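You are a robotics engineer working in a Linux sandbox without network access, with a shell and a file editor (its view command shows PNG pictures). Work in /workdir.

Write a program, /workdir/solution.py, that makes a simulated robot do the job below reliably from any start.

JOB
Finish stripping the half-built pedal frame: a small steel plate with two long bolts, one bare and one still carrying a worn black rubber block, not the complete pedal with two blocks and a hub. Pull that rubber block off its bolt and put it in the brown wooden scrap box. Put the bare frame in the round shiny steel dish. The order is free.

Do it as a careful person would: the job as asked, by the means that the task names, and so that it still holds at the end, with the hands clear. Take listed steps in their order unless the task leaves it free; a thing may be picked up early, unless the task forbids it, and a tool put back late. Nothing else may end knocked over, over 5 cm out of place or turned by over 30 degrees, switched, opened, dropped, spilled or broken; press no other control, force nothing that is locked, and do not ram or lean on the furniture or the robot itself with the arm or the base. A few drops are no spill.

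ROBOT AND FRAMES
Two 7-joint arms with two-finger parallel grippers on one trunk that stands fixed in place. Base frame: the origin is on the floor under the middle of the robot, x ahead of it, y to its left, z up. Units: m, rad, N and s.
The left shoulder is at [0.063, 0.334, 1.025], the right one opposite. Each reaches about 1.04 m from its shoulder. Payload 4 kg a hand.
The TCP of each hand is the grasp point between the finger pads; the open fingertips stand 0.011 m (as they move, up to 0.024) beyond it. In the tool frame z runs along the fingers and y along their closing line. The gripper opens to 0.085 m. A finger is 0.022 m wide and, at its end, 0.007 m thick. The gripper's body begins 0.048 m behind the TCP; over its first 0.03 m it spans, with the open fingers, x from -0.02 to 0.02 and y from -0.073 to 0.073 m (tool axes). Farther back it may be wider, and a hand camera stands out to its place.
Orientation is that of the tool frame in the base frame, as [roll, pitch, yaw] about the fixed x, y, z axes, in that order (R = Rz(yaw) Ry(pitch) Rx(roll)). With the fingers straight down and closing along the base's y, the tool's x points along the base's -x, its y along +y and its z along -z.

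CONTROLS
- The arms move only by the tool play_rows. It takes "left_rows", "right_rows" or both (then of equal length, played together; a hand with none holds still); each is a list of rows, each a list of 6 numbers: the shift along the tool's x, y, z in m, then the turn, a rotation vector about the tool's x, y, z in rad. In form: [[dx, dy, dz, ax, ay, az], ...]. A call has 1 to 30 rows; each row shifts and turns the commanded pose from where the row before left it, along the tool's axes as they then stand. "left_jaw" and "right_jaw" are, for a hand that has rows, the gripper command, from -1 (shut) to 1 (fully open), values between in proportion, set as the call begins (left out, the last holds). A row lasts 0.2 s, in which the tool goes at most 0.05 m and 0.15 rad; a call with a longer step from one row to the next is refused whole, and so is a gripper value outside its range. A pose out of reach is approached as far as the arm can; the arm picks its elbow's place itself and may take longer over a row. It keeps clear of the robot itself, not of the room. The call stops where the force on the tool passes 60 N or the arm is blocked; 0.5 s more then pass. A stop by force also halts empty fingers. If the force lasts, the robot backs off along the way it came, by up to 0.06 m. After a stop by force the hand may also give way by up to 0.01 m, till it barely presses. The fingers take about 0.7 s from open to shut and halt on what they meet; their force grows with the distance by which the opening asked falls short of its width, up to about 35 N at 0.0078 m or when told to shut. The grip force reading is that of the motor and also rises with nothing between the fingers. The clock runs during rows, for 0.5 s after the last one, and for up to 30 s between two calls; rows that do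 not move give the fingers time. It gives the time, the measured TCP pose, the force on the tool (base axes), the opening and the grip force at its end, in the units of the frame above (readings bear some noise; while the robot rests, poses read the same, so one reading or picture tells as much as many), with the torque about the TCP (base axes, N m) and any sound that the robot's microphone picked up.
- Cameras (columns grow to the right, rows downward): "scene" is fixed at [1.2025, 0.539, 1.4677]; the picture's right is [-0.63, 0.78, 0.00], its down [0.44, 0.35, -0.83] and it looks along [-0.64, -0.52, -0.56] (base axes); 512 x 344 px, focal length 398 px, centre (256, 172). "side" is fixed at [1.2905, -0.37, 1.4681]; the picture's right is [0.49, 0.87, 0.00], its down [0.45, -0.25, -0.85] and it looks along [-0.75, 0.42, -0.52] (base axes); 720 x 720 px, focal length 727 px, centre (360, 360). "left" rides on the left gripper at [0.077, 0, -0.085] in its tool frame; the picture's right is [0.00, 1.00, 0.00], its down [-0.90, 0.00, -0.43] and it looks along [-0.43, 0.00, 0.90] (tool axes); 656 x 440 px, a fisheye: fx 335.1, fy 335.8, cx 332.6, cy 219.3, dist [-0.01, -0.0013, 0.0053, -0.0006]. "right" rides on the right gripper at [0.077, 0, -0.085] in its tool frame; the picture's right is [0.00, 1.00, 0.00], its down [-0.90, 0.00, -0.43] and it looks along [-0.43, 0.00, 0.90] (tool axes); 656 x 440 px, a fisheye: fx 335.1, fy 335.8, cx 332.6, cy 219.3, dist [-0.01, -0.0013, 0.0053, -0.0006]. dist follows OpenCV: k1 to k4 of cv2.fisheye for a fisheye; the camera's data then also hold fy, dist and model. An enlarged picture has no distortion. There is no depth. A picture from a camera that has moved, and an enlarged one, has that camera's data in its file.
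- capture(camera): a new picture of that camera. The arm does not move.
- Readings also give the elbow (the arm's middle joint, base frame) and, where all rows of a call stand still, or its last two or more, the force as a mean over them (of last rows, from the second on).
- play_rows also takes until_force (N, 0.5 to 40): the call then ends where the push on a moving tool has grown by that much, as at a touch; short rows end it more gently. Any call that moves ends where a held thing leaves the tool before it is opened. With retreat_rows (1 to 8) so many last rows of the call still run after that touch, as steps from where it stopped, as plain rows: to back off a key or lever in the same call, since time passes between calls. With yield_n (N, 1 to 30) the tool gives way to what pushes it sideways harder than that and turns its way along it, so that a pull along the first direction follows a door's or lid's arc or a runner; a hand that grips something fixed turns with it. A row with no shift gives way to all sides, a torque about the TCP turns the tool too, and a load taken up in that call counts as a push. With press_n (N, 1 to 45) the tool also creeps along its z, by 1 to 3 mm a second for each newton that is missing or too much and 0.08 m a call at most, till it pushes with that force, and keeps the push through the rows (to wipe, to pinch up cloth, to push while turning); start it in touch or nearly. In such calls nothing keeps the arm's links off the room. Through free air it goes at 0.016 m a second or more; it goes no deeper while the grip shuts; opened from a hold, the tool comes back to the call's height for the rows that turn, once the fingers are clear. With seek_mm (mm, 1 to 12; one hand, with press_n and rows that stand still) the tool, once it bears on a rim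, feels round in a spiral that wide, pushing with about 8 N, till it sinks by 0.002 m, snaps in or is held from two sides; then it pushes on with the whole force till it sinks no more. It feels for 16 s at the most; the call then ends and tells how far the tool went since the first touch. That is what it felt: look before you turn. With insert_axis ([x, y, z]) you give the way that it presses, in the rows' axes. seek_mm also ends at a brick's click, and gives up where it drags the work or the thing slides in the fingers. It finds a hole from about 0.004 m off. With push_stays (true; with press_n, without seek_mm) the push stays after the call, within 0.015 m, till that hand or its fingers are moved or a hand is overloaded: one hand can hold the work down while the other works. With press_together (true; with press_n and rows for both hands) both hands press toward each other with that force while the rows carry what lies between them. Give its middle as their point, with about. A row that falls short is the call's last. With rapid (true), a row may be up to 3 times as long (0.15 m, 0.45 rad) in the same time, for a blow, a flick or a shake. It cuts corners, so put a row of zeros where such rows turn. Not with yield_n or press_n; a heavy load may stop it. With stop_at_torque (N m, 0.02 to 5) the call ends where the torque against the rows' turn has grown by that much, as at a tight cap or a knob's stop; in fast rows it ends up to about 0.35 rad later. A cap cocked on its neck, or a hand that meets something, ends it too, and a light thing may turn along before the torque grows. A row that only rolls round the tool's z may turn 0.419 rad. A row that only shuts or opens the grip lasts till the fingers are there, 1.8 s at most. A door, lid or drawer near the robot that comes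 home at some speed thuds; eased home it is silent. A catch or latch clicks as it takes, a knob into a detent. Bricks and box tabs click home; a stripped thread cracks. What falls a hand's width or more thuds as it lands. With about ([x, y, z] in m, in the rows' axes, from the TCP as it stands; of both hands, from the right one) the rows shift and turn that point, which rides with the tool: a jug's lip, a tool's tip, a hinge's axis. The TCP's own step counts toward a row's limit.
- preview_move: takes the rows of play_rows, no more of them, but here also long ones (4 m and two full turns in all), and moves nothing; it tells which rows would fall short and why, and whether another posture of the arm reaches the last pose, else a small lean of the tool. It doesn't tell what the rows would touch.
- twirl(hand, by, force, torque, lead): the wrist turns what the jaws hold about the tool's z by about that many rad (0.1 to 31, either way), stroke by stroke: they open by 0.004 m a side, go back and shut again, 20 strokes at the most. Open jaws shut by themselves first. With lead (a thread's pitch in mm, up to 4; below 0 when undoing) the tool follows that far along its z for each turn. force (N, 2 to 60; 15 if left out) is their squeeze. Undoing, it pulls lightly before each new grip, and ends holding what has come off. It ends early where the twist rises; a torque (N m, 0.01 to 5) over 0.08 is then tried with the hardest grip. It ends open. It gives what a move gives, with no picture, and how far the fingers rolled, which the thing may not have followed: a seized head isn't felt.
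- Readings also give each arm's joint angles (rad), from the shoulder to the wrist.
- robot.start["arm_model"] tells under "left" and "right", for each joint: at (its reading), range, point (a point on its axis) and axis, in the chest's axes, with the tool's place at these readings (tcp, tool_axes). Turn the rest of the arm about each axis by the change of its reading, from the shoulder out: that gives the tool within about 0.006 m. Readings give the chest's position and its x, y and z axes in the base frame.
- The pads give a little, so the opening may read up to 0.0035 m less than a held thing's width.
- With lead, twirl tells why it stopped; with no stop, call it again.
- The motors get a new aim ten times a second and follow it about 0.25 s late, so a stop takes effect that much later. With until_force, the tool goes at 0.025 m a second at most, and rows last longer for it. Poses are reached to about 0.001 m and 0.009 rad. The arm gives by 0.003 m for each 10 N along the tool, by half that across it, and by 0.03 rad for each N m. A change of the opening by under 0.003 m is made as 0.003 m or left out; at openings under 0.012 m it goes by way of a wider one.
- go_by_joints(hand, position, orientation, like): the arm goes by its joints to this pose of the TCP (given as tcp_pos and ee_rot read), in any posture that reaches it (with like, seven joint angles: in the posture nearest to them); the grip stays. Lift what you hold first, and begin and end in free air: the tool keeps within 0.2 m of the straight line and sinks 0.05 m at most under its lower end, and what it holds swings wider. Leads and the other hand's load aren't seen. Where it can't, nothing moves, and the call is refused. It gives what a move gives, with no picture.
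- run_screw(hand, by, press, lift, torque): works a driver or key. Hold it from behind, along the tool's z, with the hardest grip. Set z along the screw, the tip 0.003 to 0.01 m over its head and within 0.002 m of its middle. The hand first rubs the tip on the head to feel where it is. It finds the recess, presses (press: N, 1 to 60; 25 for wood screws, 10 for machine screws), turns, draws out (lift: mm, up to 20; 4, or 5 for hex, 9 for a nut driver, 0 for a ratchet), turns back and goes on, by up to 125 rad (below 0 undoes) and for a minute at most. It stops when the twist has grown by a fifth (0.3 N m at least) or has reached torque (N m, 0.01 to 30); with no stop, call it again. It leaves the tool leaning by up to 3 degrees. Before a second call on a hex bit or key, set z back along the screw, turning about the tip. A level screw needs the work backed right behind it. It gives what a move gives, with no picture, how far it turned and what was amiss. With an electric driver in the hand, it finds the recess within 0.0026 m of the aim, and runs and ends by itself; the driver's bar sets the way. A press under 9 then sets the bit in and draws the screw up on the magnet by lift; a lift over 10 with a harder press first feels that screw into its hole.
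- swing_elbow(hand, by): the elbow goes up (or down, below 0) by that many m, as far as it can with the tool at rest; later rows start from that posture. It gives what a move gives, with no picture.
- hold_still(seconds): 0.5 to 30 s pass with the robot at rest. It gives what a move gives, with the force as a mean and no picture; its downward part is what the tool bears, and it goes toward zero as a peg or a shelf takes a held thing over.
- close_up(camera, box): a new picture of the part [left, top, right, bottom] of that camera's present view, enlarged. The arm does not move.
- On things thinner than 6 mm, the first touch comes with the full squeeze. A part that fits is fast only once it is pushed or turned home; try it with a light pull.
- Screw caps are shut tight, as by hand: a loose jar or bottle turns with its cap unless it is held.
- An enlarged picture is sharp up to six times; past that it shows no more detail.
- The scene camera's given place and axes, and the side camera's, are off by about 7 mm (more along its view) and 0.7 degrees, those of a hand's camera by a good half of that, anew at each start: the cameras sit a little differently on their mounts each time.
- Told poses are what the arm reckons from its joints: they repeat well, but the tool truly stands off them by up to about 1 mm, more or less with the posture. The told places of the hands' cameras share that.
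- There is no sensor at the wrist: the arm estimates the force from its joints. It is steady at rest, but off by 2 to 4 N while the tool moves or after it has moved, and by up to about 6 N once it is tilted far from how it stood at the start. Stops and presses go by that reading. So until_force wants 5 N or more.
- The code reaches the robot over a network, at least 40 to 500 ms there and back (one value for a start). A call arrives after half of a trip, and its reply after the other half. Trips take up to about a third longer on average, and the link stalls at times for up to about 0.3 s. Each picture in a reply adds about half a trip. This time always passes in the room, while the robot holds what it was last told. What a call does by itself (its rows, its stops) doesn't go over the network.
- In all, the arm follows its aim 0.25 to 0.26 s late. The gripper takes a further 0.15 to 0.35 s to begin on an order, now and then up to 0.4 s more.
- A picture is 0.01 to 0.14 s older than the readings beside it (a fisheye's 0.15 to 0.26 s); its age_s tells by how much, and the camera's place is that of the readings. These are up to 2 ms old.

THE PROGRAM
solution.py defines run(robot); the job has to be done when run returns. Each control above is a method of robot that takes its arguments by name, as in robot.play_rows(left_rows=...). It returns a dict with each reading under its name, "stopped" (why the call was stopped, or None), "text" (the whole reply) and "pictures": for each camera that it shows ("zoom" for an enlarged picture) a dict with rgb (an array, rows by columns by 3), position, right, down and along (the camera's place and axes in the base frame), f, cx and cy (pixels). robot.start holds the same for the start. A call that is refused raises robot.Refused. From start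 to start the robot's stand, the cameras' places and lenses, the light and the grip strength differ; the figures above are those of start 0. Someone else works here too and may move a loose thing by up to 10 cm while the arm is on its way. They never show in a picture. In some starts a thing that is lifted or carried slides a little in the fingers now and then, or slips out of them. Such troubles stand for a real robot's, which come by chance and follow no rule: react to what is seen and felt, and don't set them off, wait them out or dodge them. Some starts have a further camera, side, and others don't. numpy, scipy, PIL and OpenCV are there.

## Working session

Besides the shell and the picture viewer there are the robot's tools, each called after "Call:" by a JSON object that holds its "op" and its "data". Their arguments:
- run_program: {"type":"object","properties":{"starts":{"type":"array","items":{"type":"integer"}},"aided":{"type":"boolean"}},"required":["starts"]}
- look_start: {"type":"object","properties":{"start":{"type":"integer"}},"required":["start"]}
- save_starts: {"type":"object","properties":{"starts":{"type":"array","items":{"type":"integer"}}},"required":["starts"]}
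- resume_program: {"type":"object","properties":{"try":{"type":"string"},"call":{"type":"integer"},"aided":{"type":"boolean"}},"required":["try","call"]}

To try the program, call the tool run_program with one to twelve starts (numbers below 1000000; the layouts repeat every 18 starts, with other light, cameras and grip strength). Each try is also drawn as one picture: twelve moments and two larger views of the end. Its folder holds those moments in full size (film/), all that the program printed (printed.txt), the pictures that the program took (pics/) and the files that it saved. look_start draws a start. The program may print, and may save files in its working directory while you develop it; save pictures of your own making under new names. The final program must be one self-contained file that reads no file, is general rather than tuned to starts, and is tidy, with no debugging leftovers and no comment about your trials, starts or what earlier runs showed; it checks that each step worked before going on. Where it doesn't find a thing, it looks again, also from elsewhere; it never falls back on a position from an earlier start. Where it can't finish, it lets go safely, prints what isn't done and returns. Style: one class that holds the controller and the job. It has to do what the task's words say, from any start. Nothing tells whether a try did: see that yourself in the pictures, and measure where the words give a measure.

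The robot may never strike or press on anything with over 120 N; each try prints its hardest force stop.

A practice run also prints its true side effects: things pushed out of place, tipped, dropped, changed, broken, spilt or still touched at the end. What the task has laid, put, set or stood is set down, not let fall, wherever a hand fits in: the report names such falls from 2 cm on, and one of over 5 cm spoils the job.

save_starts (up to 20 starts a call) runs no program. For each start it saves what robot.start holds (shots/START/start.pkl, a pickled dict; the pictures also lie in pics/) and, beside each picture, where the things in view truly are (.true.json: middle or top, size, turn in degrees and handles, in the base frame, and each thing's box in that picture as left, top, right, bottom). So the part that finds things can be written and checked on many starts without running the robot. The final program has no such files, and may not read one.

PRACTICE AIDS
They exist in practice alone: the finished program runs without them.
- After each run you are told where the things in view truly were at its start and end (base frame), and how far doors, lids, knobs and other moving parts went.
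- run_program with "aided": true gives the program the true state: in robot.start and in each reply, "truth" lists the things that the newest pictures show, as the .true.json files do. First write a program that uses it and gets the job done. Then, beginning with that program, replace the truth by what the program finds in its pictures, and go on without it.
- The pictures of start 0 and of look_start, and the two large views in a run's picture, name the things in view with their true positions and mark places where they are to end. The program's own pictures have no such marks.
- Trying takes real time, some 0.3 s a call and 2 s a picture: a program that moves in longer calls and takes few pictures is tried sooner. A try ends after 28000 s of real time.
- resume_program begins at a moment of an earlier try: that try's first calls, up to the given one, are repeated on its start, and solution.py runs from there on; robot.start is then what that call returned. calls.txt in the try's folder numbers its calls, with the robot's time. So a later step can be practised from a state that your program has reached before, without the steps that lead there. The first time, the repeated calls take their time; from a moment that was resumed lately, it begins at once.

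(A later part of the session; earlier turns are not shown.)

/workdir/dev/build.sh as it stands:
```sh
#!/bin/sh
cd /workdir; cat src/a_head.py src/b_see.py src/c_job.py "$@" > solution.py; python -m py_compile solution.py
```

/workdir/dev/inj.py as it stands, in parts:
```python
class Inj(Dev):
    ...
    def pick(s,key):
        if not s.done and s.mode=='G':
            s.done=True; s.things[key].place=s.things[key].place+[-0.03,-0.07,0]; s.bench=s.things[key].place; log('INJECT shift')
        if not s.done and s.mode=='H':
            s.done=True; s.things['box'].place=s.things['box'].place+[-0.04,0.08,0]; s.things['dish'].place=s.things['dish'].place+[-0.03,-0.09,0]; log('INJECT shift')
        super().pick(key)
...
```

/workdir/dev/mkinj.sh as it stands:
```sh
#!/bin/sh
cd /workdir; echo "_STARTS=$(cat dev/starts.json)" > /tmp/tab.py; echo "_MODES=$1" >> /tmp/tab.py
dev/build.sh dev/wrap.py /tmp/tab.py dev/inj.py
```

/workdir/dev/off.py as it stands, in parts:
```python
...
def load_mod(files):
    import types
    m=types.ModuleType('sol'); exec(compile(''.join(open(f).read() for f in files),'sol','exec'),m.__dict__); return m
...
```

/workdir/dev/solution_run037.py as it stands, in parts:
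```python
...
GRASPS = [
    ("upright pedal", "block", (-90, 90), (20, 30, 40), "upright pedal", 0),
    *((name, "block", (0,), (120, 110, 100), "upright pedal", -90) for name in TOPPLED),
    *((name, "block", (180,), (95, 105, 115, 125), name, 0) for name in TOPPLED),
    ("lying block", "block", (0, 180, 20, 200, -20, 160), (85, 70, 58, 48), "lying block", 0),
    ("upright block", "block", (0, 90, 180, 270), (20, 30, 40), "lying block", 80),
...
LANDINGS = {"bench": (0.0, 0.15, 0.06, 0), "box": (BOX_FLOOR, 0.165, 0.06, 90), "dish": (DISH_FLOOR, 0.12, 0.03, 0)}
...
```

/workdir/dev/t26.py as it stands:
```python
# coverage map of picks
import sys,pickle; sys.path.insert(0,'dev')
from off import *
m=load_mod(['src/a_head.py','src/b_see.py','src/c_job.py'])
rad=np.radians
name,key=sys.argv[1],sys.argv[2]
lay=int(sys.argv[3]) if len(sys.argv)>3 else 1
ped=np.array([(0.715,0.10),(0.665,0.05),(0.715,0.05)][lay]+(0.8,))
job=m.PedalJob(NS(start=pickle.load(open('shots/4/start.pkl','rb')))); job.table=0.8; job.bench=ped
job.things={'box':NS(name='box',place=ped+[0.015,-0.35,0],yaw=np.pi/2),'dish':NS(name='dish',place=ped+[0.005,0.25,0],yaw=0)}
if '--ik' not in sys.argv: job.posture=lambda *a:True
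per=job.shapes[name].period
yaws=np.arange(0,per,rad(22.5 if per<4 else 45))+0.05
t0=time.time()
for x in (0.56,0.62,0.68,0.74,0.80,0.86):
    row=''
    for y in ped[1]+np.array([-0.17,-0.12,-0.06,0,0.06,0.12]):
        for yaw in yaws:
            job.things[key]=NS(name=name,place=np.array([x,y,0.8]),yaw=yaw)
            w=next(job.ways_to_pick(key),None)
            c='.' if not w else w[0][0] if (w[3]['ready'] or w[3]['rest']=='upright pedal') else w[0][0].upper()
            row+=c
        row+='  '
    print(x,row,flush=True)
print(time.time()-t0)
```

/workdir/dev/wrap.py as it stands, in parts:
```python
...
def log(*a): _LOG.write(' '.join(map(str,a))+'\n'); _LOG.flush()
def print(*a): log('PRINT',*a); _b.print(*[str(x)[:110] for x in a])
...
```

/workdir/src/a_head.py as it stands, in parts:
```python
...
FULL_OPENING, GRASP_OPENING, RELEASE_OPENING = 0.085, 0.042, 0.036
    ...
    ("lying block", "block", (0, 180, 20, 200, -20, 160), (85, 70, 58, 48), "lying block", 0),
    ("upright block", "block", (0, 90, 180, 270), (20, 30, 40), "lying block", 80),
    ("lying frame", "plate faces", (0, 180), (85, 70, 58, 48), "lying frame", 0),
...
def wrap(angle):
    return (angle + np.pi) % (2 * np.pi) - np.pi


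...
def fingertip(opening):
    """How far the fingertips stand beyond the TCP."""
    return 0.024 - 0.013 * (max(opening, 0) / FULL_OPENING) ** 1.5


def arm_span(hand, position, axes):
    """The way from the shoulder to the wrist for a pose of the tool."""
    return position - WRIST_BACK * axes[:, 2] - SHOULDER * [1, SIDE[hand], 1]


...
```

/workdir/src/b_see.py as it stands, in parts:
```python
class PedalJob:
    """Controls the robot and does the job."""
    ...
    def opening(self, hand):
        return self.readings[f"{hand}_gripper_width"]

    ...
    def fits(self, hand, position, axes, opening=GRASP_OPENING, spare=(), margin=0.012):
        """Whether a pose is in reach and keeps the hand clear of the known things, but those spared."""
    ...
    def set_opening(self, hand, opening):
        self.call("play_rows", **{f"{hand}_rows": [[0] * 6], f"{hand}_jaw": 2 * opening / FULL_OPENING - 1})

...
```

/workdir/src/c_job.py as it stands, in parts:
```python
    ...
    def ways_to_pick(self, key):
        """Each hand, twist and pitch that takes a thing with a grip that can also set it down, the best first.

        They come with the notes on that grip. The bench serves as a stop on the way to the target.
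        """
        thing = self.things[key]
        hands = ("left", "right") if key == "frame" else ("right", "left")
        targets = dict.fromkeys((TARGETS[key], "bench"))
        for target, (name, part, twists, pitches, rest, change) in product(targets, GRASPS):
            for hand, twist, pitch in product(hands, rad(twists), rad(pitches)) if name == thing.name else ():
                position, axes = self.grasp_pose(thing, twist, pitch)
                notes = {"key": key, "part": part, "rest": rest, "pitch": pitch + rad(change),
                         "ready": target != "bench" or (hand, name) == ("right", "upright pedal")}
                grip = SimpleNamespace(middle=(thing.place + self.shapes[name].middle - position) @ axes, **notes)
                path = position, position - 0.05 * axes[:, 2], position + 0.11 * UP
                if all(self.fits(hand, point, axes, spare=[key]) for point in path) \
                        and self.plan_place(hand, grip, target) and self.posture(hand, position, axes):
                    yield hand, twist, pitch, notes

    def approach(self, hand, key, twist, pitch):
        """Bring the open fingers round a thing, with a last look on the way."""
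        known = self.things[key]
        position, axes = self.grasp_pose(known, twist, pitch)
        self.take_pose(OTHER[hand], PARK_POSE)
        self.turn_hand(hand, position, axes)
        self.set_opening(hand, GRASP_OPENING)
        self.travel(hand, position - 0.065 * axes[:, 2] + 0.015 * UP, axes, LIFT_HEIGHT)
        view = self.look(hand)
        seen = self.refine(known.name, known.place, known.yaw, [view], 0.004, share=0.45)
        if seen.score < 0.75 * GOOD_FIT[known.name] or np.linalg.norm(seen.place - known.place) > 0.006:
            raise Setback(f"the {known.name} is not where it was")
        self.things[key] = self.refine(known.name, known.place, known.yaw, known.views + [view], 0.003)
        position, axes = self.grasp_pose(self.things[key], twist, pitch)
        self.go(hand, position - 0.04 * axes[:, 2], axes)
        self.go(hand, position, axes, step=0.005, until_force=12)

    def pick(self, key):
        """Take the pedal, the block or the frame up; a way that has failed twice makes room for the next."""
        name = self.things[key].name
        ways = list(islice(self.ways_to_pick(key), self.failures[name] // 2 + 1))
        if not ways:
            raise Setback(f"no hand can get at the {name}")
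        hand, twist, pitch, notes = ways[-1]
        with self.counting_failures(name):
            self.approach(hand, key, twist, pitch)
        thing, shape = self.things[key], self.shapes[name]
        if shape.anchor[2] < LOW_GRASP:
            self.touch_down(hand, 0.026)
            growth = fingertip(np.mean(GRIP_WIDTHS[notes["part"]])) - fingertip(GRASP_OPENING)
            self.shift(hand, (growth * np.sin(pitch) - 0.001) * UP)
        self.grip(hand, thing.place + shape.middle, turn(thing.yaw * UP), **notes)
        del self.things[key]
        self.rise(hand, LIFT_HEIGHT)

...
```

```bash
cd /workdir && python dev/t26.py "lying block" block 2 | head -8; sed -i 's/for x in (0.56,0.62,0.68,0.74,0.80,0.86)/for x in (0.56,0.62,0.68,0.74,0.80,0.86,0.90,0.94,0.98)/' dev/t26.py; cat dev/inj.py; cat dev/res.py; python - <<'E'
from PIL import Image
a=Image.open('runs/037_start2010/pics/136_right.png');b=Image.open('runs/037_start2010/pics/142_right.png')
c=Image.new('RGB',(a.width*2,a.height));c.paste(a,(0,0));c.paste(b,(a.width,0));c.save('/tmp/v2010.png')
E
```

```text
0.56 rrrrrrrr  rrrrrrrr  rrrrrrrr  rrrrrrrr  rrrrrrrr  rrrrrrrr  
0.62 rRrrrrrr  rrrrrrrr  rrrrrrrr  rrrrrrrr  rrrrrrrr  rrrrrrrr  
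0.68 ..rrrrrr  rrrrrrrr  rrrrrrrr  rrrrrrrr  rrrrrrrr  rrrrrRLr  
0.74 ....Lrrr  rrrrLrrr  rrrrrRrr  rrrrrLrr  rrrrrLRr  rrrrRLLL  
0.8 ....Lrrr  rrrrLLrr  rrrrLLrr  rrrrRLRr  rrrrLLLR  RRRRLLLL  
0.86 .....LLL  rr...LRr  rrrR.LLR  RRRR.LLR  RRR..LLL  LLL..LLL  
97.16426110267639

class Inj(Dev):
    def __init__(s,robot):
        super().__init__(robot)
        key=list(robot.start['right_tcp_pos'])+list(robot.start['left_tcp_pos'])
        s.start=min(_STARTS,key=lambda e:np.abs(np.array(e[0])-key).sum())[1]
        s.mode=_MODES.get(s.start,''); s.done=False; log('MODE',s.mode,s.start)
    def drop(s,h):
        s.done=True; log('INJECT drop',h,s.position(h)); s.set_opening(h,0.085); s.call('hold_still',seconds=2); s.set_opening(h,0); s.act('hold_still',seconds=0.5)
    def act(s,control,**a):
        if not s.done:
            R,L=s.held.get('right'),s.held.get('left')
            if s.mode=='A' and R and R.key=='block' and s.position('right')[1]<-0.04: s.drop('right')
            if s.mode=='C' and L and L.key=='frame' and 'right_rows' in a: s.drop('left')
            if s.mode=='I' and L and L.key=='frame' and 'left_rows' in a and s.position('left')[1]>0.19 and not R: s.drop('left')
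            if s.mode=='J' and L and R and L.key=='pedal': s.drop('left')
            if s.mode=='K' and L and R and L.key=='pedal': s.drop('right')
        return super().act(control,**a)
    def container_stands(s,h,n):
        if not s.done and s.mode[:1]=='M' and n==s.mode[1:].split('(')[0]:
            s.done=True; super().container_stands(h,n); s.things[n].place=s.things[n].place+eval(s.mode[1+len(n):]); log('INJECT late move'); return True
        if not s.done and s.mode+n in('Bbox','Ddish'): s.drop(h)
        return super().container_stands(h,n)
    def look_at_hold(s):
        if not s.done and s.mode=='E': s.drop('right')
        super().look_at_hold()
        if not s.done and s.mode=='F':
            s.done=True; g=s.held['right']; g.middle=g.middle+g.axes@[0,0,-0.008]+np.array([0,0.035,0])@s.axes('right'); s.look_at_hold=lambda:0; log('INJECT miss')
    def rise(s,h,height):
        if not s.done and s.mode=='S' and s.held: s.done=True; g=s.held[h]; del s.held[h]; s.set_opening(h,0.04); s.shift(h,np.array([0,0,0.028])); s.move(h,s.position(h),s.axes(h)@turn([0,-0.25,0])); s.set_opening(h,0); s.held[h]=g; log('INJECT slide')
        super().rise(h,height)
    def pick(s,key):
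        if not s.done and s.mode=='G':
            s.done=True; s.things[key].place=s.things[key].place+[-0.03,-0.07,0]; s.bench=s.things[key].place; log('INJECT shift')
        if not s.done and s.mode=='H':
            s.done=True; s.things['box'].place=s.things['box'].place+[-0.04,0.08,0]; s.things['dish'].place=s.things['dish'].place+[-0.03,-0.09,0]; log('INJECT shift')
        super().pick(key)
    def take_plate(s):
        if not s.done and s.mode[:1]=='T':
            s.done=True; az,dx,dy=eval(s.mode[1:]); A=aim(rad(az),rad(78)); p=s.bench+[dx,dy,0.14]
            s.travel('right',p,A); s.move('right',p-0.12*UP,step=0.004,until_force=6); s.shift('right',0.002*UP)
            s.set_opening('right',0.05); s.shift('right',0.08*UP); s.drop('right')
        super().take_plate()
    def put_block_in_box(s,h):
        if s.mode=='L': raise Setback('injected')
        super().put_block_in_box(h)
def run(robot):
    try: Inj(robot).run()
    except Exception: log(_tb.format_exc()); raise

_KEEP={'arm_model': {'left': {'at': [-0.31748, 0.18535, -0.79151, 1.35961, 0.13177, 1.65003, 2.68693], 'range': [[-3.05433, 3.05433], [-2.19911, 2.19911], [-3.05433, 3.05433], [0.03491, 2.53073], [-3.05433, 3.05433], [-2.04204, 2.04204], [-3.05433, 3.05433]], 'point': [[0.06, 0.33, -0.1284], [0.0583, 0.3351, 0.0], [0.0932, 0.3533, 0.2068], [0.1272, 0.3597, 0.4144], [0.311, 0.2628, 0.4318], [0.4058, 0.2163, 0.4402], [0.4057, 0.216, 0.2727]], 'axis': [[0.0, 0.0, -1.0], [-0.3122, 0.95, 0.0], [0.1752, 0.0576, 0.9829], [0.4449, 0.8859, -0.1312], [0.8955, -0.438, 0.0794], [0.4394, 0.8983, -0.0002], [0.0002, -0.0003, -1.0]], 'slides': [False, False, False, False, False, False, False], 'tcp': [0.4058, 0.216, 0.1307], 'tool_axes': [[-1.0, 0.0002, -0.0002], [0.0002, 1.0, -0.0003], [0.0002, -0.0003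, -1.0]]}, 'right': {'at': [0.60179, 0.15429, -0.04276, 1.27235, 0.00646, 1.71583, 2.49844], 'range': [[-3.05433, 3.05433], [-2.19911, 2.19911], [-3.05433, 3.05433], [0.03491, 2.53073], [-3.05433, 3.05433], [-2.04204, 2.04204], [-3.05433, 3.05433]], 'point': [[0.06, -0.33, -0.1284], [0.063, -0.3344, 0.0], [0.0933, -0.3214, 0.2079], [0.1162, -0.298, 0.4158], [0.2774, -0.1692, 0.4458], [0.3612, -0.1062, 0.461], [0.361, -0.1061, 0.2936]], 'axis': [[0.0, 0.0, 1.0], [-0.5661, 0.8244, 0.0], [-0.1267, -0.087, -0.9881], [-0.6004, 0.7997, 0.0066], [-0.792, -0.5934, -0.1438], [-0.5997, 0.8003, 0.0002], [0.0008, 0.0003, 1.0]], 'slides': [False, False, False, False, False, False, False], 'tcp': [0.3608, -0.1062, 0.1515], 'tool_axes': [[-1.0, 0.0001, 0.0008], [0.0001, 1.0, -0.0003], [-0.0008, -0.0003, -1.0]]}}, 'chest axes': [[1.0, -0.0002, 0.0], [0.0002, 1.0, 0.0], [0.0, 0.0, 1.0]], 'chest position': [0.0001, -0.0001, 1.0247]}
class Res(Dev):
    def get_bearings(s):
        for k,v in _KEEP.items(): s.robot.start.setdefault(k,v)
        s.table=0.8
        s.clear_empty_hands()
        views=s.survey()
        for _ in range(2): s.calibrate(views)
        s.find_container("box",views); s.find_container("dish",views)
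        s.bench=np.array([0.665,0.05,s.table])
        s.things['block']=SimpleNamespace(name='lying block',place=np.array([0.69,0.05,s.table]),yaw=0.0)
        del s.to_do['pedal'],s.to_do['frame']
def run(robot):
    try: Res(robot).run()
    except Exception: log(_tb.format_exc()); raise
```

View /tmp/v2010.png

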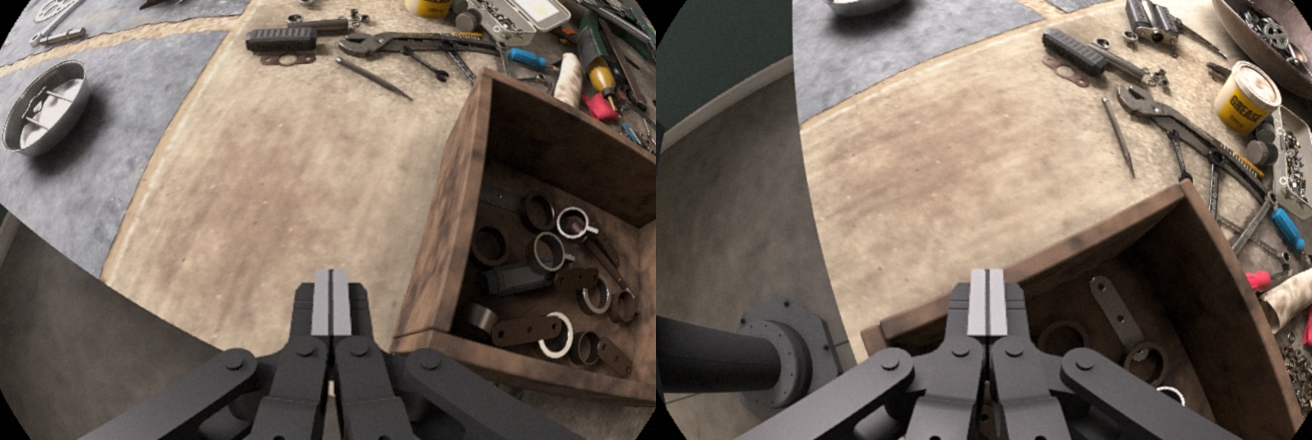

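```bash
cd /workdir && rm -rf src_v3 && cp -r src src_v3 && python - <<'E'
import re
def sub(f,a,b):
    s=open(f).read(); assert s.count(a)==1,(f,a,s.count(a)); open(f,'w').write(s.replace(a,b))
sub('src/a_head.py','''    ("upright block", "block", (0, 90''','''    ("lying block", "block", (0, 180, 20, 200, -20, 160, 40, 220, -40, 140), (38, 30), "lying block", 0),
    ("upright block", "block", (0, 90''')
sub('src/a_head.py','''def arm_span(''','''def grasp_opening(twist):
    """The opening that goes round a thing: the wider, the more askew the hand comes to its faces."""
    return GRASP_OPENING + 0.06 * np.tan(wrap(4 * twist) / 4) ** 2


def arm_span(''')
sub('src/c_job.py','self.fits(hand, point, axes, spare=[key])','self.fits(hand, point, axes, grasp_opening(twist), [key])')
sub('src/c_job.py','self.set_opening(hand, GRASP_OPENING)','self.set_opening(hand, grasp_opening(twist))')
sub('src/c_job.py','- fingertip(GRASP_OPENING)','- fingertip(self.opening(hand))')
E
cat > dev/t29.py <<'E'
import sys,pickle; sys.path.insert(0,'dev')
from off import *
m=load_mod(['src/a_head.py','src/b_see.py','src/c_job.py'])
rad=np.radians
ped=np.array([0.715,0.05,0.8])
job=m.PedalJob(NS(start=pickle.load(open('shots/4/start.pkl','rb')))); job.table=0.8; job.bench=ped
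job.things={'box':NS(name='box',place=ped+[0.015,-0.35,0],yaw=np.pi/2),'dish':NS(name='dish',place=ped+[0.005,0.25,0],yaw=0)}
for p,yaw in (((0.902,0.038),108),((0.902,0.038),98),((0.902,0.038),90),((0.93,0.0),90),((0.95,0.0),20),((0.75,-0.13),0)):
    job.things['block']=NS(name='lying block',place=np.r_[p,0.8],yaw=rad(yaw)); t=time.time()
    print(p,yaw,[(w[0],round(np.degrees(w[1])),round(np.degrees(w[2])),w[3]['ready']) for w in job.ways_to_pick('block')],round(time.time()-t,1))
E
python dev/t29.py & python dev/t26.py "lying block" block 2; wait
```

```text
0.56 rrrrrrrr  rrrrrrrr  rrrrrrrr  rrrrrrrr  rrrrrrrr  rrrrrrrr  
0.62 rRrrrrrr  rrrrrrrr  rrrrrrrr  rrrrrrrr  rrrrrrrr  rrrrrrrr  
(0.902, 0.038) 108 [('left', 200, 38, False), ('left', 200, 30, False), ('left', 220, 38, False), ('left', 220, 30, False)] 1.9
(0.902, 0.038) 98 [('left', 200, 30, False), ('left', 220, 38, False), ('left', 220, 30, False)] 1.4
(0.902, 0.038) 90 [('right', -40, 38, False), ('left', 220, 38, False), ('left', 220, 30, False)] 1.5
(0.93, 0.0) 90 [('right', -40, 38, False), ('left', 220, 38, False), ('left', 220, 30, False)] 1.6
(0.95, 0.0) 20 [('right', 0, 38, False), ('right', 0, 30, False), ('right', 20, 38, False), ('right', -20, 38, False), ('right', -20, 30, False), ('left', -20, 38, False), ('left', -20, 30, False), ('left', -40, 38, False), ('left', -40, 30, False)] 4.7
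(0.75, -0.13) 0 [] 0.2
0.68 ..rrrrrr  rrrrrrrr  rrrrrrrr  rrrrrrrr  rrrrrrrr  rrrrrRLr  
0.74 ..LLLrrr  rrrrLrrr  rrrrrRrr  rrrrrLrr  rrrrrLRr  rrrrRLLL  
0.8 ...LLrrr  rrrrLLrr  rrrrLLrr  rrrrRLRr  rrrrLLLR  RRRRLLLL  
0.86 ....LLLL  rrRLLLRr  rrrRLLLR  RRRRRLLR  RRRRRLLL  LLLRRLLL  
0.9 R...LLRL  RRR.LRRR  RRRRLLLR  RRRRRLLL  LLRRRLLL  LLLRRLLL  
0.94 R....RRR  RRR.LLRR  RRRRLLRR  LRRRLLLL  LLRRLLLL  LLLLLLLL  
0.98 RR.....R  RRR..LRR  RRR..LRR  RRRR.LLR  LLL..LLL  LLL..LLL  
571.0540807247162
```

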